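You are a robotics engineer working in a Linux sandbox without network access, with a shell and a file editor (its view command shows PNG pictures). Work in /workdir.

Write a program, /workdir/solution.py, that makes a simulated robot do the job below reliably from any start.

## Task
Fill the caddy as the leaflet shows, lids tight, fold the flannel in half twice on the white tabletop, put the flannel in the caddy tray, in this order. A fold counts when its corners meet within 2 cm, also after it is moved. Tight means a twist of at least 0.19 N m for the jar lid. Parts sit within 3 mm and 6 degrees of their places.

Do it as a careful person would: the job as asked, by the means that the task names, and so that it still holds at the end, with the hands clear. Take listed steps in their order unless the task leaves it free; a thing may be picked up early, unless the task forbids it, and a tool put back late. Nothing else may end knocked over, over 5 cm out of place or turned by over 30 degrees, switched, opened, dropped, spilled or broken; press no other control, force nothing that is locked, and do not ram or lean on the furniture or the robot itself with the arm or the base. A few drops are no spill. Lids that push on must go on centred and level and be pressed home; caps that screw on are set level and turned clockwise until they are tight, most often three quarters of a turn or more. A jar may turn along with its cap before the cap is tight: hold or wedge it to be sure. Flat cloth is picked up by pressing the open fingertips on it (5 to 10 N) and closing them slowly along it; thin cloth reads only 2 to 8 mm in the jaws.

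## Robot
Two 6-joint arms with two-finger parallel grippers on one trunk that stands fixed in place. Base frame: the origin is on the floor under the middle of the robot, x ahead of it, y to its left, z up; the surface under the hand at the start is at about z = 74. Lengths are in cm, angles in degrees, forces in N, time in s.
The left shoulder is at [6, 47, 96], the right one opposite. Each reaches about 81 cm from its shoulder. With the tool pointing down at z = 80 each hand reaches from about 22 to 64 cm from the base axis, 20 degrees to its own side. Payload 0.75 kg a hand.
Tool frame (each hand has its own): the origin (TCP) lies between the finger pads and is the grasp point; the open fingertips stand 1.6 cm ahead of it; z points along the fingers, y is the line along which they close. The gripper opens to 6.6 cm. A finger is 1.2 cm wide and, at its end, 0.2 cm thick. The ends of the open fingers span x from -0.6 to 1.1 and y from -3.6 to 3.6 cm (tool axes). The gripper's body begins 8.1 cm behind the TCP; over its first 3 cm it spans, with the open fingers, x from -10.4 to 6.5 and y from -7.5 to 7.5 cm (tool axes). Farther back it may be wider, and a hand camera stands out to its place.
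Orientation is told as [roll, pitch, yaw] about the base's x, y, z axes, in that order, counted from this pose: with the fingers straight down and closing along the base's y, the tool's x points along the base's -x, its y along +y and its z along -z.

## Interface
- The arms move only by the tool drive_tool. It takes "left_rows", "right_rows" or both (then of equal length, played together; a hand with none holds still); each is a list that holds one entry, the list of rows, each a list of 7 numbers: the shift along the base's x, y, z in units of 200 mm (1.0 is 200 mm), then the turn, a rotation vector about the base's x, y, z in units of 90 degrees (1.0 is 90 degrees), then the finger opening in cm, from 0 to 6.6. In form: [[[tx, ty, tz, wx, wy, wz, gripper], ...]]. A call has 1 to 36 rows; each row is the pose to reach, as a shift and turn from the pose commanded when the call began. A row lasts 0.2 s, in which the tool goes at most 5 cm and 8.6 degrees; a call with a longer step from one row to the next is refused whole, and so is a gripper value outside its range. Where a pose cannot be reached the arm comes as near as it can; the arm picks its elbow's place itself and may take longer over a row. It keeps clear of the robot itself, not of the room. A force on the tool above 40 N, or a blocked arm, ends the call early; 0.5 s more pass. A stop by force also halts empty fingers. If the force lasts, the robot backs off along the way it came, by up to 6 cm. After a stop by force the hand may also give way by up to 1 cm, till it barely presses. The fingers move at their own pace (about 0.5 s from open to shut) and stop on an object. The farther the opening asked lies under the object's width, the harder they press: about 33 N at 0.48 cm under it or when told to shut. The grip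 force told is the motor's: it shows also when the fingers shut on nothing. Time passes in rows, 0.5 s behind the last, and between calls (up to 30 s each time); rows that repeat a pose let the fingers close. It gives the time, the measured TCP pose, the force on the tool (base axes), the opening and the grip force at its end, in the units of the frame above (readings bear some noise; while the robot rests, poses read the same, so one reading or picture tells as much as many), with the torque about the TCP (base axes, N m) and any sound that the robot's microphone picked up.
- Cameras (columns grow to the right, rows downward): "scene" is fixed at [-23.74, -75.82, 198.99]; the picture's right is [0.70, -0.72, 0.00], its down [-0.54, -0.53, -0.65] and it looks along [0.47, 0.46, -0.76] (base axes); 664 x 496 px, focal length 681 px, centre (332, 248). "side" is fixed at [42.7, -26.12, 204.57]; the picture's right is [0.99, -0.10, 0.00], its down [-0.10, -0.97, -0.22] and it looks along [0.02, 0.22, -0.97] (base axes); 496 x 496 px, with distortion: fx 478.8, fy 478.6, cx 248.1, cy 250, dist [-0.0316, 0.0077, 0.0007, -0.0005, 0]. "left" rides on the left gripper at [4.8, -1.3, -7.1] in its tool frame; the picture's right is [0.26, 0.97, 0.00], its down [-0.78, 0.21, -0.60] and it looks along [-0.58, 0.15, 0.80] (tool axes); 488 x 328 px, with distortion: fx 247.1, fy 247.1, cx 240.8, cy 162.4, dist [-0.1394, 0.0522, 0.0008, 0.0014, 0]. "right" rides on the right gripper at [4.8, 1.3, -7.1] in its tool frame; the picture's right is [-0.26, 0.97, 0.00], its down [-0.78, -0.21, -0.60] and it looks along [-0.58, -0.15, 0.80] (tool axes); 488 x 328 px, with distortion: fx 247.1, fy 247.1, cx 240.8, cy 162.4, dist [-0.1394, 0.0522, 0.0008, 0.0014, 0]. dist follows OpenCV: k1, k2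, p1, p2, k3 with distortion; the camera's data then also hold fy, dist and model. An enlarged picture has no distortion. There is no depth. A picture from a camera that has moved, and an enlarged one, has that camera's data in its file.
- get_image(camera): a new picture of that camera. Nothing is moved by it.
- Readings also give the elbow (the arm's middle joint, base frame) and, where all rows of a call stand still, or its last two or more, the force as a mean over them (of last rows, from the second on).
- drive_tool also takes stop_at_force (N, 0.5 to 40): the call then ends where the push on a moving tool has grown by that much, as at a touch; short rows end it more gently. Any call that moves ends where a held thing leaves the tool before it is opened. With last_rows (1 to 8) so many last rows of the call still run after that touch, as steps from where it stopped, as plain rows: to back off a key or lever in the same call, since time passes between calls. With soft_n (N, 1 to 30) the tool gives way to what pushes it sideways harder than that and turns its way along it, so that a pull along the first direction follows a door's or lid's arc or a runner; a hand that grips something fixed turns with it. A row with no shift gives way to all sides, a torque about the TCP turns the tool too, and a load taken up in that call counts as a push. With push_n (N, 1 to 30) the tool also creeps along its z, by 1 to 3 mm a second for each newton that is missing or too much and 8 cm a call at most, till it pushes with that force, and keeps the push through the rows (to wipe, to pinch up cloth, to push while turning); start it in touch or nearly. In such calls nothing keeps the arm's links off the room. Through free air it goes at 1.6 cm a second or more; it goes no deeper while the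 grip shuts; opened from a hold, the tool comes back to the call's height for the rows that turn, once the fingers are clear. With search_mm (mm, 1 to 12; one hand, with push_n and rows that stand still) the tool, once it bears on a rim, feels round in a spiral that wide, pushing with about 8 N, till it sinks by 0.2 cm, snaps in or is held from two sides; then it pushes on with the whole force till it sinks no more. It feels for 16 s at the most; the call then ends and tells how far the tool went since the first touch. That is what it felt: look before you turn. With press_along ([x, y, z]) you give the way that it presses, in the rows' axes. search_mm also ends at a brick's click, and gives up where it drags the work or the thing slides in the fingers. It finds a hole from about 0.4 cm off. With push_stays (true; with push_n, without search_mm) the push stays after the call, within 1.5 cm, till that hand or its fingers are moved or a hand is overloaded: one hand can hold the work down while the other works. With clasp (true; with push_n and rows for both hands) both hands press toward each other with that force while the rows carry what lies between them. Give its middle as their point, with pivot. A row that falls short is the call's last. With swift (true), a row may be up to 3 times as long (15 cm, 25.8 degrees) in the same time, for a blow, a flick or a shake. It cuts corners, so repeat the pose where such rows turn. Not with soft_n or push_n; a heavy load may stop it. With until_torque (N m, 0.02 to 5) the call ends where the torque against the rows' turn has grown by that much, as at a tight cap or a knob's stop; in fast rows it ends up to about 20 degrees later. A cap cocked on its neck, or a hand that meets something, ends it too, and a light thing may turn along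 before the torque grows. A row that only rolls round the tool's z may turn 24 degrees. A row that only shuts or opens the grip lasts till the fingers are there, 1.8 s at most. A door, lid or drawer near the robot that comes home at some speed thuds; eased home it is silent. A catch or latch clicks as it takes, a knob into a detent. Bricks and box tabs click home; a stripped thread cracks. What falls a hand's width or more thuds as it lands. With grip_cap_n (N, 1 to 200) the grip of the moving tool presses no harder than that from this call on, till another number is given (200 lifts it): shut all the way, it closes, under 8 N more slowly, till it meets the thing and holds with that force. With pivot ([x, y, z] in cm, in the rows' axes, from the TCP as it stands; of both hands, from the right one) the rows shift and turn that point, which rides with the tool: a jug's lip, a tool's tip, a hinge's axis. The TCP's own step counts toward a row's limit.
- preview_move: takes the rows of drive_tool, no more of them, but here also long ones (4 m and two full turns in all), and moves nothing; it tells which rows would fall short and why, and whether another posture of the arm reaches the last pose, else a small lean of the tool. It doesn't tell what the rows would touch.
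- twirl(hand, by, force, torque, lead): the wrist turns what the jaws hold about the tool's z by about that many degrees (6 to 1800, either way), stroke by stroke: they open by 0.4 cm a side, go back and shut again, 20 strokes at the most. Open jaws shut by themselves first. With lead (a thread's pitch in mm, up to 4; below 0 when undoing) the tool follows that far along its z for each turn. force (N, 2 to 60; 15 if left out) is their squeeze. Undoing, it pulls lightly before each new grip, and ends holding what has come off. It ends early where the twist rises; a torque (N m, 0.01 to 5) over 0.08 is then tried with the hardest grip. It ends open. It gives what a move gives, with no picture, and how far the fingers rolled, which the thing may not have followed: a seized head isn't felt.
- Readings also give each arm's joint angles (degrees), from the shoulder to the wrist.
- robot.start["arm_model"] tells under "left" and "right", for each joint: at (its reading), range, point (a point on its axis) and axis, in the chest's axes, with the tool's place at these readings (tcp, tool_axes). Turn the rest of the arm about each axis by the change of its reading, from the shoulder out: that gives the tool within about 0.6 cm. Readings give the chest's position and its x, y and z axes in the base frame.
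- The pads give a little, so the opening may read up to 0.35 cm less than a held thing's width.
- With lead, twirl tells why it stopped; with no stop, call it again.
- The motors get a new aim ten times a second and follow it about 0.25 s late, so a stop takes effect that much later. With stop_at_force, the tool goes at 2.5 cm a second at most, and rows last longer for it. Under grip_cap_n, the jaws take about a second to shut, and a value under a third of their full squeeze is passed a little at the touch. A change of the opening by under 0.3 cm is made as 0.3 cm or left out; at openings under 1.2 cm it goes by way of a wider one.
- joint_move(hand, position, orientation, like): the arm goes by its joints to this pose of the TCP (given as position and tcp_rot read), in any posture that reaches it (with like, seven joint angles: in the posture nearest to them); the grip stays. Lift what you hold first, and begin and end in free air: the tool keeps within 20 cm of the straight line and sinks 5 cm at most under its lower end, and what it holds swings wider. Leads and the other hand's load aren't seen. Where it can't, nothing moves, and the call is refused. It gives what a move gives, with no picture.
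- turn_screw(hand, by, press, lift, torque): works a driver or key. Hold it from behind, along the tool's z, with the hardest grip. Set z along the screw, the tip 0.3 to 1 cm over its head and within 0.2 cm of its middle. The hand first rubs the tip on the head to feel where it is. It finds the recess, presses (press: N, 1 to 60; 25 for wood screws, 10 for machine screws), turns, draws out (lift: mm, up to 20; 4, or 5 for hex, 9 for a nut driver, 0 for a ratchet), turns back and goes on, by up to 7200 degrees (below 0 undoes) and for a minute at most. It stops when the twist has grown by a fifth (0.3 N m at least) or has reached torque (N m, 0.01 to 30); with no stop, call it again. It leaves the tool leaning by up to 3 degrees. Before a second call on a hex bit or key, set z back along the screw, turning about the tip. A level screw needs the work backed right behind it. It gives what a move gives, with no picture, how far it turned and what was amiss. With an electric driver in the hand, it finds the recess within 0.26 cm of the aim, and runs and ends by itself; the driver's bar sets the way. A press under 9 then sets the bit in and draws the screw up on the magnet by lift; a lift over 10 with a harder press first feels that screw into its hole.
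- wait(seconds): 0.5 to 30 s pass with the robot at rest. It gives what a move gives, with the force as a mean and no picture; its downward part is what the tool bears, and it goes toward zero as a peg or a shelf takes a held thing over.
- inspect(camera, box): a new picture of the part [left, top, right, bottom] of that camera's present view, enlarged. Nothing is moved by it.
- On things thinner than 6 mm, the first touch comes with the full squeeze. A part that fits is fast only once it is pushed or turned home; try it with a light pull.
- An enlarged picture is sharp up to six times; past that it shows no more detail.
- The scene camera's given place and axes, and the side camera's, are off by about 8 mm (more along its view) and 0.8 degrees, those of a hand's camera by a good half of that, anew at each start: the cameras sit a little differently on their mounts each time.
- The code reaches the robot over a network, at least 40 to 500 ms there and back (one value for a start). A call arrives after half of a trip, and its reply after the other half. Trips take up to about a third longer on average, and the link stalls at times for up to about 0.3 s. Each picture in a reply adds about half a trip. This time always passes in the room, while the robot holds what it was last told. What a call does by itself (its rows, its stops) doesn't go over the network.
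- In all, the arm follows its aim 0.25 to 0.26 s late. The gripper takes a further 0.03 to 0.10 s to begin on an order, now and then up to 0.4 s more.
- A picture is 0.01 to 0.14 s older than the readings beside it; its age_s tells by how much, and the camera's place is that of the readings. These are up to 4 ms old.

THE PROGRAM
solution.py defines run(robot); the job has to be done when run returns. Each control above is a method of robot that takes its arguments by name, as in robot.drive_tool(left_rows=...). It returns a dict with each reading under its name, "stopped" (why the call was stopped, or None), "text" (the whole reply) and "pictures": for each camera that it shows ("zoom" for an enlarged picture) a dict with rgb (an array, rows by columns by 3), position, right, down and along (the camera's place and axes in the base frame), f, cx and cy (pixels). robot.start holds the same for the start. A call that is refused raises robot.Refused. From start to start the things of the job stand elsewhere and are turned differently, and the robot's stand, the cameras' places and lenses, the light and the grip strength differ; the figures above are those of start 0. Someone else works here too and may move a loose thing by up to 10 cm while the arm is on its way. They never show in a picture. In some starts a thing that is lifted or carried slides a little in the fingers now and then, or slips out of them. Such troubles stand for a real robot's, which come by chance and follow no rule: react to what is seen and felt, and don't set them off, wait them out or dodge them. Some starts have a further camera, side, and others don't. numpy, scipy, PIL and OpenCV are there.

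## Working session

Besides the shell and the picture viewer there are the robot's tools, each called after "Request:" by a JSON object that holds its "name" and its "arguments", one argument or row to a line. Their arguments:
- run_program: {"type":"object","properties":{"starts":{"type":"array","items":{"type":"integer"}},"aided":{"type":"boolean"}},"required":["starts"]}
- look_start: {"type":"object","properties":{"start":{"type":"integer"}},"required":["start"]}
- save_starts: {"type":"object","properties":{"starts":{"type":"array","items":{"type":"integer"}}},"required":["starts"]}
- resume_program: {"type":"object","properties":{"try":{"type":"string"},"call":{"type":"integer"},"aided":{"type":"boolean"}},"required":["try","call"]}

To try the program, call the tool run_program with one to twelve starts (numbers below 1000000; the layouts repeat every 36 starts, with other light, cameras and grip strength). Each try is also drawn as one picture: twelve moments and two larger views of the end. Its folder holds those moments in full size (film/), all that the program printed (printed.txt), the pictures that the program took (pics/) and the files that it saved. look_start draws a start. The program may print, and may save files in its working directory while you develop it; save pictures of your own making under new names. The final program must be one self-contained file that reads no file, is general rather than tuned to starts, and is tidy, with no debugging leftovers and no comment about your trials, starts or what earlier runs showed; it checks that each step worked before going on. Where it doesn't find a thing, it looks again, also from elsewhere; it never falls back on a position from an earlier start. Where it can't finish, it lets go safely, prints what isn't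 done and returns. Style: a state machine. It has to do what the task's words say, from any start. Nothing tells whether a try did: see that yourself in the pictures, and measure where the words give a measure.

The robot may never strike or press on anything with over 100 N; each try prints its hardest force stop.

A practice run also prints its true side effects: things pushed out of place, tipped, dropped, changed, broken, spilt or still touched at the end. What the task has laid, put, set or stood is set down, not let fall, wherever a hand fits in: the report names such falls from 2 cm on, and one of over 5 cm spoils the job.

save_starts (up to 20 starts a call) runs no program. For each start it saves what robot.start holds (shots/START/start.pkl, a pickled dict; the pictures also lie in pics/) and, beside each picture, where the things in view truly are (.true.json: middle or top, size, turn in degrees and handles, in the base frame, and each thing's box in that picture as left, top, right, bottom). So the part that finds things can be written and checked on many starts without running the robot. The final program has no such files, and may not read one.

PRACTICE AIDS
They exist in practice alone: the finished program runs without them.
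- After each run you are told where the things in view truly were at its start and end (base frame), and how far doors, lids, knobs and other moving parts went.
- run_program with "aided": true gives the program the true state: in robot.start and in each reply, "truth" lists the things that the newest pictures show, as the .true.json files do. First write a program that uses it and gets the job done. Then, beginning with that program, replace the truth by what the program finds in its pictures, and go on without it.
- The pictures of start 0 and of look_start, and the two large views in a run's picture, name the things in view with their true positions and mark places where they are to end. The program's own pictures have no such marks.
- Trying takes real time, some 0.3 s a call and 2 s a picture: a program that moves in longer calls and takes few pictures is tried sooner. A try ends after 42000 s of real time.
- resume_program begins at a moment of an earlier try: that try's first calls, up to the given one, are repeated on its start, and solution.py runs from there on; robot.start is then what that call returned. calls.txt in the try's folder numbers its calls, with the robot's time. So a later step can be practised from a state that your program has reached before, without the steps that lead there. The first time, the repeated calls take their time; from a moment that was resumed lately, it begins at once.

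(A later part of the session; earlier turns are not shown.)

View /workdir/view/m.png

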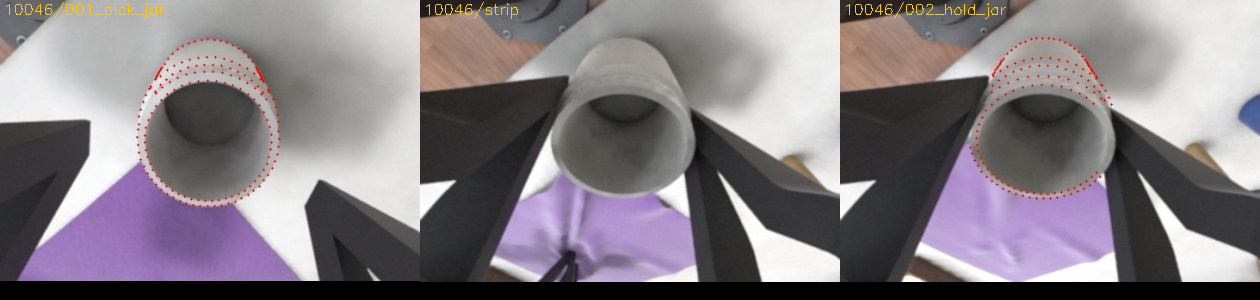

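```bash
cd /workdir && ls src dev | head -150 && wc -l src/* && cat dev/final.sh dev/mk2.sh
```

```text
dev:
c2.sh
calib0.py
calls.py
cl0.py
cl1.py
cl10.py
cl11.py
cl12.py
cl13.py
cl14.py
cl15.py
cl16.py
cl17.py
cl18.py
cl19.py
cl2.py
cl3.py
cl4.py
cl5.py
cl6.py
cl7.py
cl8.py
cl9.py
common.py
cs.sh
dr.sh
dry.py
exp1.py
exp10.py
exp11.py
exp12.py
exp13.py
exp14.py
exp15.py
exp16.py
exp17.py
exp18.py
exp19.py
exp2.py
exp20.py
exp21.py
exp22.py
exp23.py
exp24.py
exp25.py
exp26.py
exp27.py
exp28.py
exp29.py
exp3.py
exp30.py
exp31.py
exp32.py
exp33.py
exp34.py
exp35.py
exp36.py
exp37.py
exp38.py
exp39.py
exp4.py
exp40.py
exp41.py
exp42.py
exp43.py
exp44.py
exp45.py
exp46.py
exp47.py
exp48.py
exp49.py
exp5.py
exp50.py
exp51.py
exp52.py
exp53.py
exp54.py
exp55.py
exp56.py
exp57.py
exp58.py
exp59.py
exp6.py
exp60.py
exp61.py
exp62.py
exp63.py
exp64.py
exp65.py
exp66.py
exp67.py
exp68.py
exp69.py
exp7.py
exp70.py
exp71.py
exp72.py
exp73.py
exp74.py
exp75.py
exp76.py
exp77.py
exp78.py
exp79.py
exp8.py
exp80.py
exp81.py
exp82.py
exp83.py
exp84.py
exp85.py
exp86.py
exp87.py
exp88.py
exp89.py
exp9.py
exp90.py
exp91.py
exp92.py
exp93.py
exp94.py
exp95.py
exp96.py
exp97.py
exp_base.py
f2.py
f2.sh
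f3.py
f4.py
f5.py
f6.sh
final.sh
fl.py
grid.sh
harness.py
kin0.py
l.sh
lay.py
lib.py
mk.sh
mk2.sh
mock.py
mont.py
pc.py
pk.py
pkv.py
pm.sh
pnp0.py
rect.py
    17 src/00_head.py
    92 src/10_geometry.py
    48 src/15_kinematics.py
   251 src/20_arm.py
   227 src/30_view.py
   114 src/35_caddy.py
   129 src/37_parts.py
   142 src/40_eyes.py
   134 src/50_bench.py
   117 src/55_scout.py
   206 src/60_handling.py
   178 src/62_fitting.py
   100 src/70_outline.py
   287 src/72_touch.py
   258 src/75_folding.py
   138 src/77_stowing.py
   188 src/90_job.py
  2626 total
#!/bin/bash
cd /workdir; python3 - <<'Q'
import glob
parts=[''.join(l for l in open(f) if not l.rstrip().endswith('#dbg')).strip('\n') for f in sorted(glob.glob('src/*.py'))]
open('solution.py','w').write('\n\n\n'.join(parts)+'\n')
Q
python3 -m py_compile solution.py && wc -l solution.py; grep -nE "dbg|spy_|show\(|tell\(|open\(" solution.py
#!/bin/bash
cd /workdir; rm -f cache/count; cat src/*.py dev/harness.py dev/calib0.py dev/show.py "$@" > solution.py; python3 -m py_compile solution.py && echo ok
```

```bash
cd /workdir && cat src/72_touch.py && cat dev/exp97.py
```

```text
# ---------------------------------------------------------------- fingertips on cloth

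def fingertips_at(rotation, point):
    return frame(rotation, point - rotation @ TIP)


def resting_at(rotation, point):
    """The hand's pose with the lower edge of its fingertips on the point's level."""
    return fingertips_at(rotation, point + 0.6 * abs(rotation[2, 0]) * UP)


def spatula_at(way, point, width, lean):
    """The hand lies low, pointing along a way, with its lower fingertip at the point."""
    rotation = hand_rotation(heading(way) + math.pi / 2, math.radians(lean), heading(way))
    return fingertips_at(rotation, point + (width / 2 + 0.15) * rotation[:, 1] * np.sign(rotation[2, 1]))


def between(knots, counts):
    """Even steps from each knot to the next, so many each time; the last knot is the last step."""
    return np.vstack([np.linspace(a, b, count, endpoint=False) for a, b, count in zip(knots, knots[1:], counts)]
                     + [knots[-1]])


def lay_track(rotation, end, way, knots, counts):
    """Poses that lay hanging cloth along a way, so many from each knot (distance before the end, height, lean) on."""
    return [fingertips_at(turn(np.cross(-way, UP) * math.radians(lean)) @ rotation, end - before * way + height * UP)
            for before, height, lean in between(knots, counts)]


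def jaws_on(layers):
    """The least and the most that the jaws read on so many layers lying flat."""
    return 0.03 + 0.055 * layers, 0.28 + 0.05 * layers


class Toucher:
    """Finds the flannel, and lands on it, drags, pinches and lays it."""

    MARGINS = ((36, 1.5), (30, 0.8), (20, 0.3))

    def __init__(self, rig, eyes, bench, scout):
        self.rig, self.eyes, self.bench, self.scout = rig, eyes, bench, scout

    def border_from_above(self, places, level):
        points = [np.zeros((0, 3))]
        for x, y in places:
            arms = self.rig.arms if y > -6 else self.rig.arms[::-1]
            view = self.scout.overlook(arms[0], x, y, 30.0) or self.scout.overlook(arms[1], x, y, 30.0)
            if view:
                points.append(cloth_border(view, level))
        return np.vstack(points)

    def find(self, expected, level=TABLE_Z + 0.2):
        """The flannel's outline; it is looked for where it is expected, then all over the table."""
        guess, seen = expected, 0.0
        for attempt in range(4):
            (x, y), reach = guess.middle[:2], np.ptp(guess.corners[:, 0]) / 2
            places = [(x - 1, y)] if reach < 10 and not attempt else [(x - 0.7 * reach, y), (x + 0.55 * reach, y)]
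            points = self.border_from_above(places, level)
            if len(points) < 60 or attempt == 2:
                points = self.border_from_above([(30, 12), (43, 12), (55, 12), (40, 38), (42, -22)], level)
            if len(points) >= 60:
                corners, seen = fit_sides(box_around(points, expected.forward), points)
                guess = Outline(corners)
                spy_outline(self, guess, seen, points)  #dbg
                if seen.min() > 0.3 and seen.mean() > 0.68 and guess.sides.min() > 0.4 * SHEET:
                    return guess
        raise Trouble("the flannel's outline is not in sight")

    def look_down(self, arm, outline, sides, depth=SHEET):
        """The outline, corrected by what the hand's camera shows of these sides, within that depth of the first."""
        points = cloth_border(self.eyes.look(arm.side), outline.corners[0, 2])
        points = points[(points - outline.spot(sides[0], 0.0)) @ outline.inward(sides[0]) < depth]
        corners, seen = fit_sides(outline.corners, points, (3.5, 2.0, 0.8, 0.4))
        dbg('DOWN', arm.side, seen, length(corners - outline.corners))  #dbg
        if seen[list(sides)].min() < 0.06:
            raise Trouble("the flannel is not where it was")
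        return Outline(corners)

    def fits(self, poses, cloth, elbow, gap):
        """Whether the hands reach their poses ({arm: poses}), and they and the cloth's points keep clear of things."""
        obstacles, to_caddy = self.bench.obstacles(), inverse(self.eyes.caddy)
        return (all((np.abs(carry(to_caddy, point)[:2]) - CADDY_HALF).max() > gap / 2 for point in cloth)
                and all(arm.reaches(pose, elbow, 125.0) for arm in poses for pose in poses[arm])
                and all(hand_gap(carry(inverse(pose), obstacles), 6.0) > gap
                        and self.bench.room_gap(pose) > -4 * (pose[0, 3] > 45) for arm in poses for pose in poses[arm]))

    def first_fit(self, options, demands, purpose, margins=MARGINS):
        """The first option with room for the hands and the cloth; demands(option) gives their poses and points."""
        for elbow, gap in margins:
            for option in options:
                if self.fits(*demands(option), elbow, gap):
                    return option
        raise Trouble(f"there is no room to {purpose}")

    def come_over(self, goals, grip=None):
        """Bring the hands to poses above the flannel, passing over the caddy's things."""
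        rig = self.rig
        if len(goals) == 1:
            self.scout.park(rig.other(*goals))
        low = {arm: shifted(arm.pose, (Scout.TRAVEL_Z - arm.place[2]) * UP) for arm in goals
               if arm.place[2] < Scout.TRAVEL_Z - 1}
        if low:
            rig.move_all(low)
        rig.move_all({arm: shifted(pose, max(Scout.TRAVEL_Z - pose[2, 3], 0) * UP) for arm, pose in goals.items()},
                     4.0, grip)

    def land(self, places, width, force, pulls=None):
        """Set the open fingertips down at their places ({arm: (rotation, point)}) and bear on them.

        Returns the commands that keep up the force, and the points touched.
        """
        rig = self.rig
        poses = {arm: resting_at(*place) for arm, place in places.items()}
        rig.move_all({arm: shifted(pose, 2.5 * UP) for arm, pose in poses.items()}, grip=width)
        rig.move_all({arm: shifted(pose, 0.9 * UP) for arm, pose in poses.items()}, 1.0)
        for height in (0.8, 0.7, 0.6):
            if max(length((arm.place - pose[:3, 3])[:2]) for arm, pose in poses.items()) > 0.07:
                rig.follow({arm: arm.line(shifted(pose, height * UP), 1.0, least=3) for arm, pose in poses.items()})
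        paths = {arm: arm.line(pose, 0.3, least=3) for arm, pose in poses.items()}
        down = {arm: arm.commands(path) for arm, path in paths.items()}
        self.play({arm: rows + [arm.pressing(rows[-1], f) for f in (2, 4, 5)] for arm, rows in down.items()})
        touched, commands = {}, {}
        for arm, (rotation, point) in places.items():
            point = at_height(point, arm.lowest)
            touched[arm] = point + (pulls[arm] if pulls else 0)
            here, there = (arm.joints_for(resting_at(rotation, p)) for p in (point, touched[arm]))
            middle, half = arm.slack(here)
            base = here + middle + half * np.sign(paths[arm][-1] - paths[arm][0])
            commands[arm] = [arm.pressing(base + (there - here) * part, f)
                             for part, f in ((0.5, 5), (1, 5), (1, (5 + force) / 2), (1, force))]
        self.play(commands)
        return {arm: rows[-1] for arm, rows in commands.items()}, touched

    def play(self, commands, grips=None):
        stop = self.rig.play(commands, grips)
        if stop:
            raise Trouble(stop)

    def shut(self, hold, rows=2):
        """Close the fingers slowly, each step taking that many rows, while the arms keep their commands."""
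        for _ in range(4):
            widths = {arm: np.append(np.repeat(np.arange(min(arm.grip, arm.width + 0.1) - 0.33, 0.2, -0.33), rows),
                                     [0.0] * 3) for arm in hold}
            count = max(len(some) for some in widths.values())
            if not self.rig.play({arm: [hold[arm]] * count for arm in hold}, widths):
                return

    def rise(self, hold, height):
        """Ease the force off and lift the hands straight up."""
        paths = {arm: arm.commands(arm.line(shifted(arm.pose, (height + 0.1) * UP), max(0.4, height / 4), least=3))
                 for arm in hold}
        self.play({arm: list(np.linspace(hold[arm], path[0], 4)[1:-1]) + path for arm, path in paths.items()})

    def spatula(self, way, point, width, lean):
        """The low-lying hand's pose, steeper than that lean where the robot's own platform is close behind it."""
        while lean > 30 and self.bench.room_gap(spatula_at(way, at_height(point - 0.4 * way, TABLE_Z), width, lean)) < -8:
            lean -= 1
        return spatula_at(way, point, width, lean)

    def slip_under(self, arm, way, points, width, lean, force=0.0, onward=()):
        """Slide the lower fingertip along the table through the points, and close on the cloth that lies on it.

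        Before it closes it slides on by each of the onward steps; they may be made up one by one.
        """
        rig = self.rig

        def pose(point, z, opening=width, leaning=lean):
            return self.spatula(way, at_height(point, z), opening, leaning)

        def slide(knots):
            steps = between(knots, np.ceil(length(np.diff(knots, axis=0)) / 0.42).astype(int))
            rows = arm.commands([arm.joints_for(pose(step, level)) for step in steps])
            forces = np.interp((steps - points[0]) @ way, (2.0, 3.5), (force, -1.0))
            stop = rig.play({arm: [arm.pressing(*row) for row in zip(rows, forces)] + rows[-1:]})
            dbg('SLID', arm.side, arm.force, pose(knots[-1], level)[:3, 3] - arm.place)  #dbg
            if stop or length(pose(knots[-1], level)[:3, 3] - arm.place) > 2.0:
                raise Trouble("the fingertip does not slide on the table")
            return knots[-1]

        rig.move(arm, pose(points[0], TABLE_Z + 8, leaning=lean - 6), pose(points[0], TABLE_Z + 1.2), grip=width)
        rig.follow({arm: arm.line(pose(points[0], TABLE_Z + 0.6), 1.0, least=3)})
        rig.press(arm, pose(points[0], TABLE_Z - 0.15), 4.0, 0.3)
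        level = arm.lowest
        end = slide(points)
        for step in onward:
            end = slide([end, end + step])
        spy_slide(self, arm)  #dbg
        parts = np.linspace(1, 0, 9)[1:]
        commands = arm.commands([arm.joints_for(pose(end, level + 0.45 - 0.3 * part, part * width,
                                                     49 + (lean - 49) * part)) for part in parts])
        if rig.play({arm: commands + commands[-1:] * 2}, {arm: parts * width}):
            self.shut({arm: commands[-1]})
        dbg('SCOOP', arm.side, level - TABLE_Z, arm.width)  #dbg

    def flatten_grip(self, arm, way, layers):
        """Where the fold stands curled up between the jaws, open them a little to let it unroll, and close again."""
        for _ in range(3):
            if arm.width > jaws_on(layers)[1] - 0.02:
                self.rig.move(arm, shifted(arm.pose, 0.7 * UP), pace=1.0, touching=True)
                self.rig.set_grip(arm, 1.6, 4)
                self.rig.move(arm, shifted(arm.pose, -0.4 * way), pace=1.0, touching=True)
                self.shut({arm: arm.q + arm.lag}, 1)
                dbg('AGAIN', arm.side, arm.width)  #dbg

    @staticmethod
    def check_layers(layers, *arms):
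        least, most = jaws_on(layers)
        if not all(least < arm.width < most for arm in arms):
            raise Trouble("the fingers do not hold the flannel as meant")

    def drag(self, outline, goal, hands, width, stretch=0.0):
        """Slide the flannel to a goal; hands: {arm: (x, y, yaw, lean)} in the flannel's own axes."""
        begin, end = table_values(outline.pose), table_values(goal.pose)
        end[2] = begin[2] + math.degrees(wrap(math.radians(end[2] - begin[2])))

        def track(arm, option, count, level=outline.corners[0, 2]):
            (x, y, yaw, lean), (twist, more, share) = hands[arm], option
            rotation = hand_rotation(math.radians(yaw + twist), math.radians(lean + more))
            return [table_pose(*(begin + (end - begin) * part))
                    @ resting_at(rotation, np.array([x, share * y + np.sign(y) * stretch * part, level - TABLE_Z]))
                    for part in np.linspace(0, 1, count)]

        def effort(option):
            return abs(option[0]) / 30 + option[1] / 10 + 6 * (1 - option[2])

        options = list(itertools.product((0, -25, 25, -50, 50, -90, 90), (0, 10, 20, 30), (1.0, 0.65)))
        tracks = [{option: track(arm, option, 5) for option in options} for arm in hands]
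        usable = [[option for option in options if self.fits({arm: some[option]}, [], *self.MARGINS[-1])]
                  for arm, some in zip(hands, tracks)]
        choices = ([some[option] for some, option in zip(tracks, choice)] + [choice] for choice in
                   sorted(itertools.product(*usable), key=lambda choice: sum(map(effort, choice))))
        choices = [choice for choice in itertools.islice(choices, 400) if len(hands) == 1 or all(
            hand_gap(carry(inverse(one) @ other, HAND_SKIN), width) > 1.0 for one, other in zip(*choice[:2]))]
        chosen = dict(zip(hands, self.first_fit(choices, lambda choice: (dict(zip(hands, choice)), []),
                                                "drag the flannel")[-1]))
        dbg('DRAG', begin, end, list(chosen.values()))  #dbg
        first = {arm: track(arm, option, 1)[0] for arm, option in chosen.items()}
        self.come_over(first, width)
        _, touched = self.land({arm: (pose[:3, :3], at_height(carry(pose, TIP), outline.corners[0, 2]))
                                for arm, pose in first.items()}, width, 5.0)
        count = 8 + int(length(end[:2] - begin[:2]) / 1.5 + abs(end[2] - begin[2]) / 7)
        commands = {arm: [arm.pressing(command, 4.5) for command in
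                          arm.commands([arm.joints_for(pose) for pose in track(arm, option, count, touched[arm][2])])]
                    for arm, option in chosen.items()}
        self.play(commands)
        self.rise({arm: rows[-1] for arm, rows in commands.items()}, 4.0)

    def strip_off(self, arm, middle):
        """Draw the part in a hand off the flannel, which the other hand holds back in case it clings."""
        other, way = self.rig.other(arm), unit(at_height(arm.place, TABLE_Z) - middle)
        outward = other.bearing(middle)
        places = [(hand_rotation(outward + twist, math.radians(15), outward), middle - back * toward(outward))
                  for back in (0, 3, 6, 9) for twist in np.radians([0, -30, 30])]
        places = [place for place in places
                  if hand_gap(carry(inverse(resting_at(*place)) @ arm.pose, HAND_SKIN), Arm.OPEN) > 4.0]
        place = self.first_fit(places, lambda place: ({other: [resting_at(*place)]}, []), "hold the flannel back")
        self.scout.travel(other, shifted(resting_at(*place), 5 * UP))
        hold, _ = self.land({other: place}, 4.0, 16.0)
        self.rig.move(arm, shifted(arm.pose, 0.6 * UP), shifted(arm.pose, 1.5 * UP + 4 * way), pace=0.6, touching=True)
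        spy_strip(self, arm)  #dbg
        self.rise(hold, 5.0)
        self.scout.park(other)

    def lay(self, tracks, way):
        """Lay what hangs from the hands along their tracks, open the fingers and lift them off."""
        rig = self.rig
        rig.follow({arm: arm.line(track[0], 1.5) + [arm.joints_for(pose) for pose in track]
                    for arm, track in tracks.items()})
        widths = [1, 2, 3, 4, 5, 6, 6]
        rig.play({arm: arm.commands([arm.joints_for(shifted(track[-1], width * (0.1 * UP + 0.35 * way)))
                                     for width in widths]) for arm, track in tracks.items()},
                 dict.fromkeys(tracks, widths))
        rig.move_all({arm: shifted(arm.pose, 7 * UP + 1.5 * way) for arm in tracks}, 1.5)

    def put_down(self):
        """Lower cloth that is still in the fingers onto what lies below, let go and draw the fingers out."""
        holding = [arm for arm in self.rig.arms if arm.grip < 0.5]
        if holding:
            over_caddy = min((np.abs(carry(inverse(self.eyes.caddy), arm.tip)[:2]) - CADDY_HALF).max()
                             for arm in holding) < 8
            drop = max(min(arm.tip[2] for arm in holding) - TABLE_Z - (4.0 if over_caddy else 1.0), 0)
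            self.rig.play({arm: arm.commands(arm.line(shifted(arm.pose, -drop * UP), 1.2)) for arm in holding},
                          stop_at_force=15)
            self.rig.play({arm: [arm.q + arm.lag] * 3 for arm in holding}, dict.fromkeys(holding, [0.7, 1.4, 2.0]))
        low = [arm for arm in self.rig.arms if arm.tip[2] < TABLE_Z + 5]
        if low:
            self.rig.move_all({arm: shifted(arm.pose, 2.2 * UP - 4 * arm.pose[:3, 2]) for arm in low}, 1.0)
def main(raw):
    robot,job=resumed_job(raw,'172_start10046'); rig=job.rig; L,R=rig.arms; F=job.folder; v=counter()
    job.bench.put(JAR,np.array([29.2,21.6,74])); foot=job.bench.loose[JAR]; middle=np.array([45.9,6.4,74]); way=unit(foot-middle)
    def spy(s,cam='left'):
        jpg(s,job.eyes.look(cam)); T=robot.truth; C=np.array(T['flannel']['own_corners']); d=C[0]-T['soaking jar']['centre']; dbg('>',s,L.force,R.force,d,T['soaking jar']['tilt'],length(C[0]-R.tip)); return length(d)>4.2
    job.fitter.grip(L,JAR,Plan(1,0.,heading(-way)-math.pi/2,0))
    places=[(hand_rotation(heading(way)+t,math.radians(40),heading(way)),foot-d*way+.1*UP) for d in (8,9,10,12,14) for t in (-math.pi,0)]
    gaps=[(hand_gap(carry(inverse(resting_at(*p))@L.pose,HAND_SKIN),4.),R.reaches(resting_at(*p),20,125),job.bench.room_gap(resting_at(*p))) for p in places]; dbg('GAPS',np.array(gaps).T)
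    place=next(p for p,g in zip(places,gaps) if g[0]>2 and g[1] and g[2]>0)
    job.scout.travel(R,shifted(resting_at(*place),5*UP-8*way)); hold,_=F.land({R:place},2.5,26.); spy('begin'); P=L.pose
    for k,(d,a) in enumerate([(2,0),(3.5,0),(3.5,40),(3.5,80),(3.5,0),(5,0),(6,0),(7,0),(8,0),(9,0),(10,0)] if v==0 else [(d,0) for d in range(2,11)]):
        stop=rig.play({L:L.commands(L.line(frame(rot_z(math.radians(a))@P[:3,:3],P[:3,3]+.4*UP+d*way),.6 if v or k not in (2,3,4) else 2.))}); dbg('>',d,a,stop)
        if spy('pull%d'%k) or stop: break
    rig.move(L,shifted(L.pose,6*UP+3*ASIDE),pace=1.2); spy('off','right'); F.rise(hold,10); spy('up','right')
```

```bash
cd /workdir && cat src/90_job.py
```

```text
# ---------------------------------------------------------------- the job

class Job:
    """The state machine: each state does one step, checks it and returns the next state."""

    TRIES = 6
    DRAGS = 4

    def __init__(self, robot):
        self.robot = robot
        self.rig = Rig(robot)
        self.eyes = Eyes(self.rig)
        self.bench = Bench(self.eyes)
        self.scout = Scout(self.rig, self.eyes, self.bench)
        self.fitter = Fitter(self.rig, self.eyes, self.bench, self.scout)
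        self.folder = Stower(self.rig, self.eyes, self.bench, self.scout)
        self.flannel = Outline.placed(47.0, 7.0, 0.0, SHEET, SHEET)
        self.folds = 0
        self.drags = 0
        self.calibrated = False
        self.to_do = list(PARTS)
        self.lifted = set()
        self.troubles = 0

    def run(self):
        state = self.choose
        while state:
            try:
                state = state()
            except (Trouble, self.robot.Refused) as trouble:
                print(f"{state.__name__}: {trouble}")
                report_trouble(self, state, trouble)  #dbg
                self.troubles += 1
                state = self.recover if self.troubles < self.TRIES else self.give_up

    def choose(self):
        if not self.calibrated:
            return self.calibrate
        if not self.to_do:
            return self.view_flannel
        part = self.to_do[0]
        if part in self.bench.seated:
            return self.secure
        if part not in self.bench.loose:
            return self.survey
        in_reach = self.fitter.plan(self.rig.right, part, self.bench.loose[part]).score > 0.7
        return self.seat if in_reach else self.hand_over

    def calibrate(self):
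        self.scout.calibrate()
        self.calibrated, self.troubles = True, 0
        return self.choose

    def survey(self):
        self.scout.survey([part for part in self.to_do if part not in self.bench.loose])
        return self.choose

    def pick(self, arm, part, plan):
        flannel = None if part in self.lifted else self.bench.cloth_under(part)
        self.fitter.grip(arm, part, plan)
        if flannel is not None:
            self.folder.strip_off(arm, flannel)
        self.fitter.lift(arm, part)
        self.lifted.add(part)

    def hand_over(self):
        """The left hand stands the next part where the right one can take it."""
        arm, part = self.rig.left, self.to_do[0]
        self.scout.locate(arm, part)
        spot, plan = self.fitter.staging(part)
        self.pick(arm, part, plan)
        self.fitter.set_down(arm, part, spot, plan)
        return self.seat

    def seat(self):
        arm, part = self.rig.right, self.to_do[0]
        self.scout.locate(arm, part)
        plan = self.fitter.plan(arm, part, self.bench.loose[part])
        if plan.score < -0.3:
            raise Trouble(f"the right hand cannot take the {part.name} to its seat")
        self.pick(arm, part, plan)
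        self.fitter.insert(arm, part, plan)
        return self.secure

    def secure(self):
        """Tighten the part if it is a lid or cap, and see that it sits right."""
        part = self.to_do[0]
        if part is LID:
            self.fitter.tighten_lid()
        elif part is CAP:
            self.fitter.press_cap()
        if not self.fitter.is_seated(part):
            raise Trouble(f"the {part.name} does not sit right")
        tell(self.robot, self.eyes, NAME[part])  #dbg
        self.to_do.pop(0)
        self.troubles = 0
        return self.choose

    def view_flannel(self):
        """See how the flannel lies; that tells what is to be done with it next."""
        expected = self.flannel
        stowed = self.in_tray(expected.middle)
        if stowed:
            self.scout.find_caddy(self.folder.look_past_cloth, 45)
        self.flannel = self.folder.find(expected, TABLE_Z + 0.1 + 0.15 * expected.folds + CADDY_FLOOR * stowed)
        if self.flannel.folds < expected.folds:
            raise Trouble("the flannel does not lie as it was laid")
        if not self.flannel.even:
            raise Trouble("the flannel's corners do not meet")
        if self.flannel.folds > self.folds:
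            self.troubles = self.drags = 0
        self.folds = self.flannel.folds
        if self.folds == 2 and self.in_tray(self.flannel.middle):
            return self.finish if self.in_tray(self.flannel.corners) else self.tuck_in
        return (self.fold_once, self.fold_twice, self.stow)[self.folds]

    def in_tray(self, points):
        return bool(np.abs(carry(inverse(self.eyes.caddy), points)[..., :2] - TRAY_MIDDLE).max() < TRAY_HALF + 0.3)

    def in_place(self, goal, drag):
        """Whether the flannel lies at the goal; if not, it is dragged there and has to be viewed again."""
        if goal is self.flannel or self.drags and self.flannel.lies_as(goal, 1.5 * self.drags, 4.0 * self.drags):
            return True
        if self.drags == self.DRAGS:
            raise Trouble("the flannel does not follow the fingers")
        self.drags += 1
        drag(self.flannel, goal)
        self.flannel = goal
        return False

    def fold_once(self):
        if self.in_place(self.folder.sheet_place(), self.folder.spread):
            self.flannel = self.folder.fold_sheet(self.flannel)
        return self.view_flannel

    def fold_twice(self):
        if self.in_place(self.folder.strip_place(), self.folder.turn_strip):
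            self.flannel = self.folder.fold_strip(self.flannel)
        return self.view_flannel

    def stow(self):
        if self.in_place(self.folder.packet_place(self.flannel), self.folder.slide_packet):
            self.flannel = self.folder.stow(self.flannel)
        return self.view_flannel

    def tuck_in(self):
        self.drags += 1
        if self.drags > self.DRAGS:
            raise Trouble("the flannel does not follow the fingers")
        self.flannel = self.folder.tuck_in(self.flannel)
        return self.view_flannel

    def recover(self):
        """Empty the hands and lift them; what was being handled has to be looked for anew."""
        self.empty_hands()
        self.lift_hands()
        if self.to_do:
            self.bench.loose.pop(self.to_do[0], None)
        return self.choose

    def empty_hands(self):
        if self.to_do:
            self.fitter.put_back()
        else:
            self.folder.put_down()

    def lift_hands(self):
        for arm in self.rig.arms:
            if arm.place[2] < Scout.TRAVEL_Z:
                self.rig.set_grip(arm, min(arm.width + 1.0, Arm.OPEN))
                self.rig.move(arm, shifted(arm.pose, (Scout.TRAVEL_Z - arm.place[2]) * UP), pace=1.5)

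    def give_up(self):
        for step in (self.empty_hands, self.lift_hands):
            try:
                step()
            except (Trouble, self.robot.Refused) as trouble:
                print(f"while letting go: {trouble}")
        steps = ["fold the flannel once", "fold it again", "put it in the tray"][self.folds:]
        print("not done: " + ", ".join([f"seat the {part.name}" for part in self.to_do] + steps))

    def finish(self):
        self.lift_hands()
        print("done")


def run(robot):
    Job(robot).run()
```

```bash
cd /workdir && cat src/75_folding.py
```

```text
# ---------------------------------------------------------------- folding the flannel

AHEAD = np.array([1.0, 0.0, 0.0])
ASIDE = np.array([0.0, 1.0, 0.0])
HALF_SHEET = SHEET / 2


def edge_rotation(inward, lean, camera_inside):
    """The fingers close along an edge of the flannel and lean toward its inside."""
    return hand_rotation(heading(-inward if camera_inside else inward), math.radians(lean), heading(inward))


class Folder(Toucher):
    """Makes the first fold by pinching up the middle line, and the second by turning one end over like a page."""

    LINES = np.arange(1.0, 24.0, 1.0)
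    STRIP_X = 46.5
    # The left and the right fingertip's ways from the strip's corner, along and across the strip.
    UNDER_FOLD = ((7.8, -1.2), (6.8, 1.7), (1.9, 4.1), (1.9, 2.6))
    UNDER_END = ((-0.8, 6.4), (1.8, 6.1), (2.3, 6.8), (2.3, 10.7))
    # Where the left hand holds the fold meanwhile: along, across, height, lean, and a roll that tips the end's edge up.
    RAISED = (3.7, 3.0, 5.9, 60, 35)
    # The way of the strip's end while it is turned over. For the left hand, then for the right one: how far the
    # fingertips are from the far end, their height, the hand's lean to its own side, and how far it trails.
    LIFTED = (28.7, 6.5, 60, 50, 28.4, 5.6, 8, 38)
    DRAWN = (21.0, 10.8, 60, 35, 22.0, 10.0, 8, 15)
    RISING = (DRAWN, (17.0, 10.8, 60, 0, 17.0, 10.0, 18, 0), (12.5, 8.9, 59, -25, 12.2, 7.9, 23, 0))
    SINKING = (RISING[-1], (8.6, 7.3, 58, -42, 8.1, 6.3, 26, 0), (3.1, 2.6, 54, -80, 3.8, 2.2, 30, 0),
               (2.1, 0.8, 50, -90, 2.9, 0.8, 30, 0))
    # Where the open corners should show from the right fingertip, lengthwise and sideways: when they are taken and
    # when they are laid down. They are laid anew if they would miss those below by more than MISS.
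    TAKEN, LAID, MISS = np.array([2.8, 2.2]), np.array([3.85, 2.05]), 0.85
    # How far off TAKEN they did show, and how far from the strip's open side the left and right fingertips come down.
    excess, insets = np.zeros(2), (12.0, 2.0)

    def sheet_place(self):
        """Where the open flannel is to lie for the first fold."""
        def demands(sheet):
            pinches = {arm: resting_at(edge_rotation(sheet.inward(side), 14, False), sheet.spot(side, 2.5))
                       for arm, side in zip(self.rig.arms, (LEFT, RIGHT))}
            tracks = self.sheet_tracks(sheet, {arm: carry(pose, TIP) for arm, pose in pinches.items()})
            sweep = sheet.middle - 5 * AHEAD + 16.7 * with_height(circle(24), 0.0)
            return ({arm: [pinches[arm], *tracks[arm][::-4], *tracks[arm][:2]] for arm in tracks},
                    np.vstack([sheet.border, sweep]))

        options = [Outline.placed(x, y, 0, SHEET, SHEET) for y in self.LINES for x in (42.0, 40.4)]
        return self.first_fit(options, demands, "fold the flannel")

    def spread(self, sheet, goal):
        """Draw the open flannel to its place by the near corners, stretching it flat."""
        x, y = 3.0 - sheet.depth / 2, sheet.sides[NEAR] / 2 - 2.5
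        self.drag(sheet, goal, {self.rig.left: (x, y, -90, 10), self.rig.right: (x, -y, 90, 10)}, 2.0,
                  float(np.clip((SHEET - sheet.sides[NEAR]) / 2 + 0.3, 0.3, 1.3)))

    def sheet_tracks(self, sheet, held):
        hang, apart = HALF_SHEET - 1.7, length(held[self.rig.left] - held[self.rig.right])
        knots = [(hang + 7, hang + 3.5, 20), (hang + 7, hang + 0.5, 14), (hang + 5.5, hang - 1.5, 10),
                 (hang - 1, hang - 3, 3), (6, 5.5, 0), (1.5, 0.3, 0), (0, 0.3, 0)]
        end = sheet.middle - 12 * AHEAD
        return {arm: lay_track(edge_rotation(-sign * ASIDE, 14, False),
                               at_height(end + sign * apart / 2 * ASIDE, held[arm][2] + 0.35), -AHEAD, knots,
                               (1, 2, 6, 7, 7, 1))
                for arm, sign in zip(self.rig.arms, (1, -1))}

    def fold_sheet(self, sheet):
        """The first fold: each hand pinches up one end of the middle line. Returns where the strip should lie."""
        left, right = self.rig.arms
        sides = {left: LEFT, right: RIGHT}
        self.come_over({arm: resting_at(edge_rotation(sheet.inward(side), 14, False), sheet.spot(side, 2.5) + 13 * UP)
                        for arm, side in sides.items()}, 4.0)
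        spots = {arm: self.look_down(arm, sheet, (side, NEAR, FAR)).spot(side, 2.5) for arm, side in sides.items()}
        outward = {arm: unit(spots[arm] - spots[self.rig.other(arm)]) for arm in spots}
        rotations = {arm: edge_rotation(-outward[arm], 14, False) for arm in spots}
        hold, held = self.land({arm: (rotations[arm], spots[arm] + 0.1 * UP) for arm in spots}, 4.0, 7.0,
                               {arm: 0.3 * outward[arm] for arm in spots})
        self.shut(hold)
        dbg('PINCH1', left.width, right.width)  #dbg
        self.check_layers(2, left, right)
        self.rig.move_all({arm: resting_at(rotations[arm], held[arm] + (HALF_SHEET + 1.8) * UP) for arm in held}, 1.5)
        self.check_layers(2, left, right)
        tracks = self.sheet_tracks(sheet, held)
        self.rig.move_all({arm: track[0] for arm, track in tracks.items()}, 1.5)
        self.lay({arm: track[1:] for arm, track in tracks.items()}, -AHEAD)
        return Outline.placed(sheet.middle[0] - 6.3, sheet.middle[1], 0, HALF_SHEET, SHEET)

    def entry(self, strip):
        """The right hand's heading, and its fingertip's way in under the raised end and along to the open corners."""
        corner, along, across = strip.corners[1], strip.inward(RIGHT), strip.inward(NEAR)
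        return unit(along - 0.12 * across), corner + np.array(self.UNDER_END) @ [along, across]

    def page_poses(self, strip, knot):
        """Both hands with the strip's near end in their fingers, at a knot of its way to the far end."""
        left, right = self.rig.arms
        corner, back = at_height(strip.corners[3], TABLE_Z), strip.inward(LEFT)
        across = np.cross(UP, back)
        return {left: fingertips_at(edge_rotation(across, knot[2], True) @ rot_z(math.radians(knot[3])),
                                    corner + knot[0] * back + knot[1] * UP - self.insets[0] * across),
                right: fingertips_at(turn(across * math.radians(knot[7])) @ edge_rotation(-across, knot[6], False),
                                     corner + knot[4] * back + knot[5] * UP - self.insets[1] * across)}

    def page_demands(self, strip, knots=RISING + SINKING, beyond=4.5):
        turning = [self.page_poses(strip, knot) for knot in knots]
        turning.append({arm: shifted(pose, -beyond * strip.inward(LEFT)) for arm, pose in turning[-1].items()})
        return {arm: [both[arm] for both in turning] for arm in self.rig.arms}

    def drawn_back(self, strip):
        """The places to which the strip may be drawn back, so that both hands reach its far end."""
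        return [Outline(strip.corners + (strip.spot(LEFT, 0.0)[0] - x) * strip.inward(LEFT))
                for x in (51, 49.5, 48, 46.5, 45)]

    def strip_place(self):
        """Where the strip is to lie, lengthwise and with its fold on the left, for the second fold."""
        def demands(strip):
            way, points = self.entry(strip)
            poses = self.page_demands(self.drawn_back(strip)[-2])
            poses[self.rig.right] += [self.spatula(way, point, Arm.OPEN, 54) for point in points[::3]]
            poses[self.rig.right].append(resting_at(*self.pinning_place(strip)))
            return poses, strip.border

        options = [Outline.placed(self.STRIP_X, y, -90, HALF_SHEET, SHEET) for y in self.LINES - 1]
        return self.first_fit(options, demands, "fold the flannel again")

    def turn_strip(self, strip, goal):
        self.drag(strip, goal, {self.rig.left: (0, 8, 0, 28), self.rig.right: (0, -11, 90, 18)}, 1.5, 0.35)

    @staticmethod
    def pinning_place(strip):
        """How and where the right hand bears on the strip while the left one gets under its fold."""
        along, across = strip.inward(RIGHT), strip.inward(NEAR)
        return (hand_rotation(heading(-across), math.radians(30)),
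                strip.corners[1] + 7.0 * along + 8.0 * across + 0.2 * UP)

    def slide_fingers(self, arm, hold, width):
        self.play({arm: [hold[arm]] * 8}, {arm: np.linspace(arm.grip, width, 7)[1:]})

    def steps_from_arch(self, hold, points):
        """The left fingertip's steps through the points, once the right hand has spread the arch flat again."""
        spy_slide(self, self.rig.left)  #dbg
        self.slide_fingers(self.rig.right, hold, 6.2)
        yield from np.diff(points, axis=0)

    def corner_offset(self, origin, axes, expected):
        """How far off its expected place the right camera sees a corner, along two axes that point out of it."""
        view = self.eyes.look("right")
        cloth = cv2.morphologyEx(np.uint8(view.material("purple") > 0.5), cv2.MORPH_OPEN, np.ones((3, 3), np.uint8))
        places = (view.on_level(np.argwhere(cloth)[:, ::-1], origin[2]) - origin) @ np.transpose(axes)
        places = places[length(places - expected) < 4.5]
        if not len(places):
            raise Trouble("the flannel's open corners are not in sight")
        dbg('CORNER', places[(places @ (1.0, 0.35)).argmax()])  #dbg
        return places[(places @ (1.0, 0.35)).argmax()] - expected

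    def steps_to_corner(self, along, across):
        """The steps that take the right fingertip, under the strip's end, up to the open corners."""
        left, right = self.rig.arms
        for _ in range(4):
            tip = min((carry(right.pose, TIP + (0, side * right.width / 2, 0)) for side in (-1, 1)), key=lambda p: p[2])
            self.excess = self.corner_offset(at_height(tip, TABLE_Z + 2.3), (-along, across), self.TAKEN)
            if self.excess[1] < 0.4:
                break
            yield min(0.8 * self.excess[1], 1.2) * across
        inset = 1.9 + 0.75 * np.clip(self.excess[1], -2.0, 0.4)
        self.insets = (inset + length(left.tip - tip) + 0.4, inset)

    def take_end(self, strip):
        """Take both layers of the strip's near end by their faces; returns the strip as last seen.

        The left hand gets under the first fold and raises it, so that the right one can get under the open corners.
        It goes in through an arch, which the right fingers push up across the strip.
        """
        rig, (left, right) = self.rig, self.rig.arms
        along, across = strip.inward(RIGHT), strip.inward(NEAR)
        self.come_over({left: spatula_at(across, strip.corners[1] + 4 * along + 14 * UP, 5.0, 24),
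                        right: shifted(resting_at(*self.pinning_place(strip)), 14 * UP + 6.5 * across)}, 5.0)
        strip = self.look_down(left, strip, (RIGHT, NEAR, FAR))
        spy_fold(self, 'begin')  #dbg
        along, across = strip.inward(RIGHT), strip.inward(NEAR)
        points = strip.corners[1] + np.array(self.UNDER_FOLD) @ [along, across]
        rig.move(left, spatula_at(across, points[0] + 8 * UP, 5.0, 52))
        hold, _ = self.land({right: self.pinning_place(strip)}, 5.8, 5.0)
        self.slide_fingers(right, hold, 3.2)
        try:
            self.slip_under(left, across, points[:2], 5.0, 58, -2.5, self.steps_from_arch(hold, points[1:]))
        except Trouble:
            self.slide_fingers(right, hold, 6.2)
            raise
        self.flatten_grip(left, across, 2)
        self.rise(hold, 5.0)
        spy_fold(self, 'grip', left)  #dbg
        self.check_layers(2, left)
        way, entry = self.entry(strip)
        rig.move(right, spatula_at(way, entry[0] + 6 * across + 11 * UP, 5.0, 35))
        *place, lean, roll = self.RAISED
        place = at_height(strip.corners[1], TABLE_Z) + np.array(place) @ [along, across, UP]
        rig.move(left, spatula_at(across, place, 0.0, lean) @ frame(rot_z(math.radians(-roll))), pace=1.0)
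        spy_fold(self, 'ramp', left)  #dbg
        self.slip_under(right, way, entry, Arm.OPEN, 54, onward=self.steps_to_corner(along, across))
        spy_fold(self, 'clamp', right)  #dbg
        dbg('INSETS', *self.insets)  #dbg
        self.check_layers(2, left, right)
        return strip

    def turn_page(self, strip, knots, counts):
        left, right = self.rig.arms
        poses = [self.page_poses(strip, knot) for knot in between(knots, counts)[1:]]
        self.rig.follow({arm: [arm.joints_for(both[arm]) for both in poses] for arm in (left, right)}, touching=True)
        self.check_layers(2, left, right)

    def lay_page(self, strip, amends):
        """Lower the turned end onto the far end, beyond it by the amends.

        Returns the strip as aimed at, and by how much the open corners would fall short of those below.
        """
        rig, right = self.rig, self.rig.right
        strip = Outline(self.look_down(right, strip, (LEFT,), 9.0).corners + amends)
        spy_fold(self, 'seen', strip)  #dbg
        rig.move_all(self.page_poses(strip, self.SINKING[0]), 0.8, touching=True)
        self.turn_page(strip, self.SINKING, (4, 8, 4))
        spy_fold(self, 'laid', self.page_poses(strip, self.SINKING[-1]))  #dbg
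        axes = np.array([-strip.inward(LEFT), np.cross(UP, strip.inward(LEFT))])
        offset = self.corner_offset(right.tip - UP, axes, self.LAID + (1.3, 0.6) * self.excess)
        dbg('MISS', offset * (0.8, 0.65) @ axes)  #dbg
        return strip, offset * (0.8, 0.65) @ axes

    def fold_strip(self, strip):
        """The second fold; the end is raised and laid anew if its corners miss. Returns where the packet should lie."""
        strip = self.take_end(strip)
        self.rig.move_all(self.page_poses(strip, self.LIFTED), 1.0, touching=True)
        strip = self.first_fit(self.drawn_back(strip), lambda option: (self.page_demands(option), []),
                               "turn the flannel's end over", ((42, -1.0), (30, -1.0), (12, -3.0)))
        self.rig.move_all(self.page_poses(strip, self.DRAWN), 1.0, touching=True)
        spy_fold(self, 'back')  #dbg
        self.turn_page(strip, self.RISING, (6, 5))
        strip, miss = self.lay_page(strip, 0.0)
        demands = self.page_demands(Outline(strip.corners + miss), self.SINKING, 2.0)
        if length(miss) > self.MISS and self.fits(demands, [], 20, -3.0):
            self.turn_page(strip, self.SINKING[::-1], (4, 8, 4))
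            strip, _ = self.lay_page(strip, 0.9 * np.clip(miss, -1.5, 1.5))
        self.let_page_go(-strip.inward(LEFT))
        spy_fold(self, 'end')  #dbg
        return Outline.placed(*strip.spot(LEFT, HALF_SHEET / 2)[:2], math.degrees(heading(-strip.inward(LEFT))),
                              HALF_SHEET, HALF_SHEET)

    def let_page_go(self, along):
        """The left hand draws its finger out sideways; the right one opens, tips its corners over and pats them."""
        rig, (left, right) = self.rig, self.rig.arms
        aside, begin = np.cross(UP, along), left.pose
        upper, widths = begin[:3, 1] * np.sign(begin[2, 1]), [1.0, 1.5] + [2.0] * 7
        rig.play({left: left.commands([left.joints_for(shifted(begin, width / 2 * upper + 0.7 * max(k - 2, 0) * aside))
                                       for k, width in enumerate(widths)])}, {left: widths})
        spy_fold(self, 'L')  #dbg
        begin, widths = right.pose, [1, 2, 3, 4, 5, 6]
        poses = [shifted(begin, 0.25 * min(k, 5) * UP + 0.5 * (k + 1) * along) for k in range(9)]
        poses += [shifted(begin, height * UP + 4.7 * along - 0.3 * aside) for height in (0.9, 0.5, 0.1, 0.1, 0.7, 1.5)]
        rig.play({right: right.commands([right.joints_for(pose) for pose in poses])}, {right: widths})
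        spy_fold(self, 'R')  #dbg
        rig.move_all({arm: shifted(arm.pose, 7 * UP + sign * 2 * aside - along)
                      for arm, sign in ((left, 1), (right, -1))}, 1.5)
```

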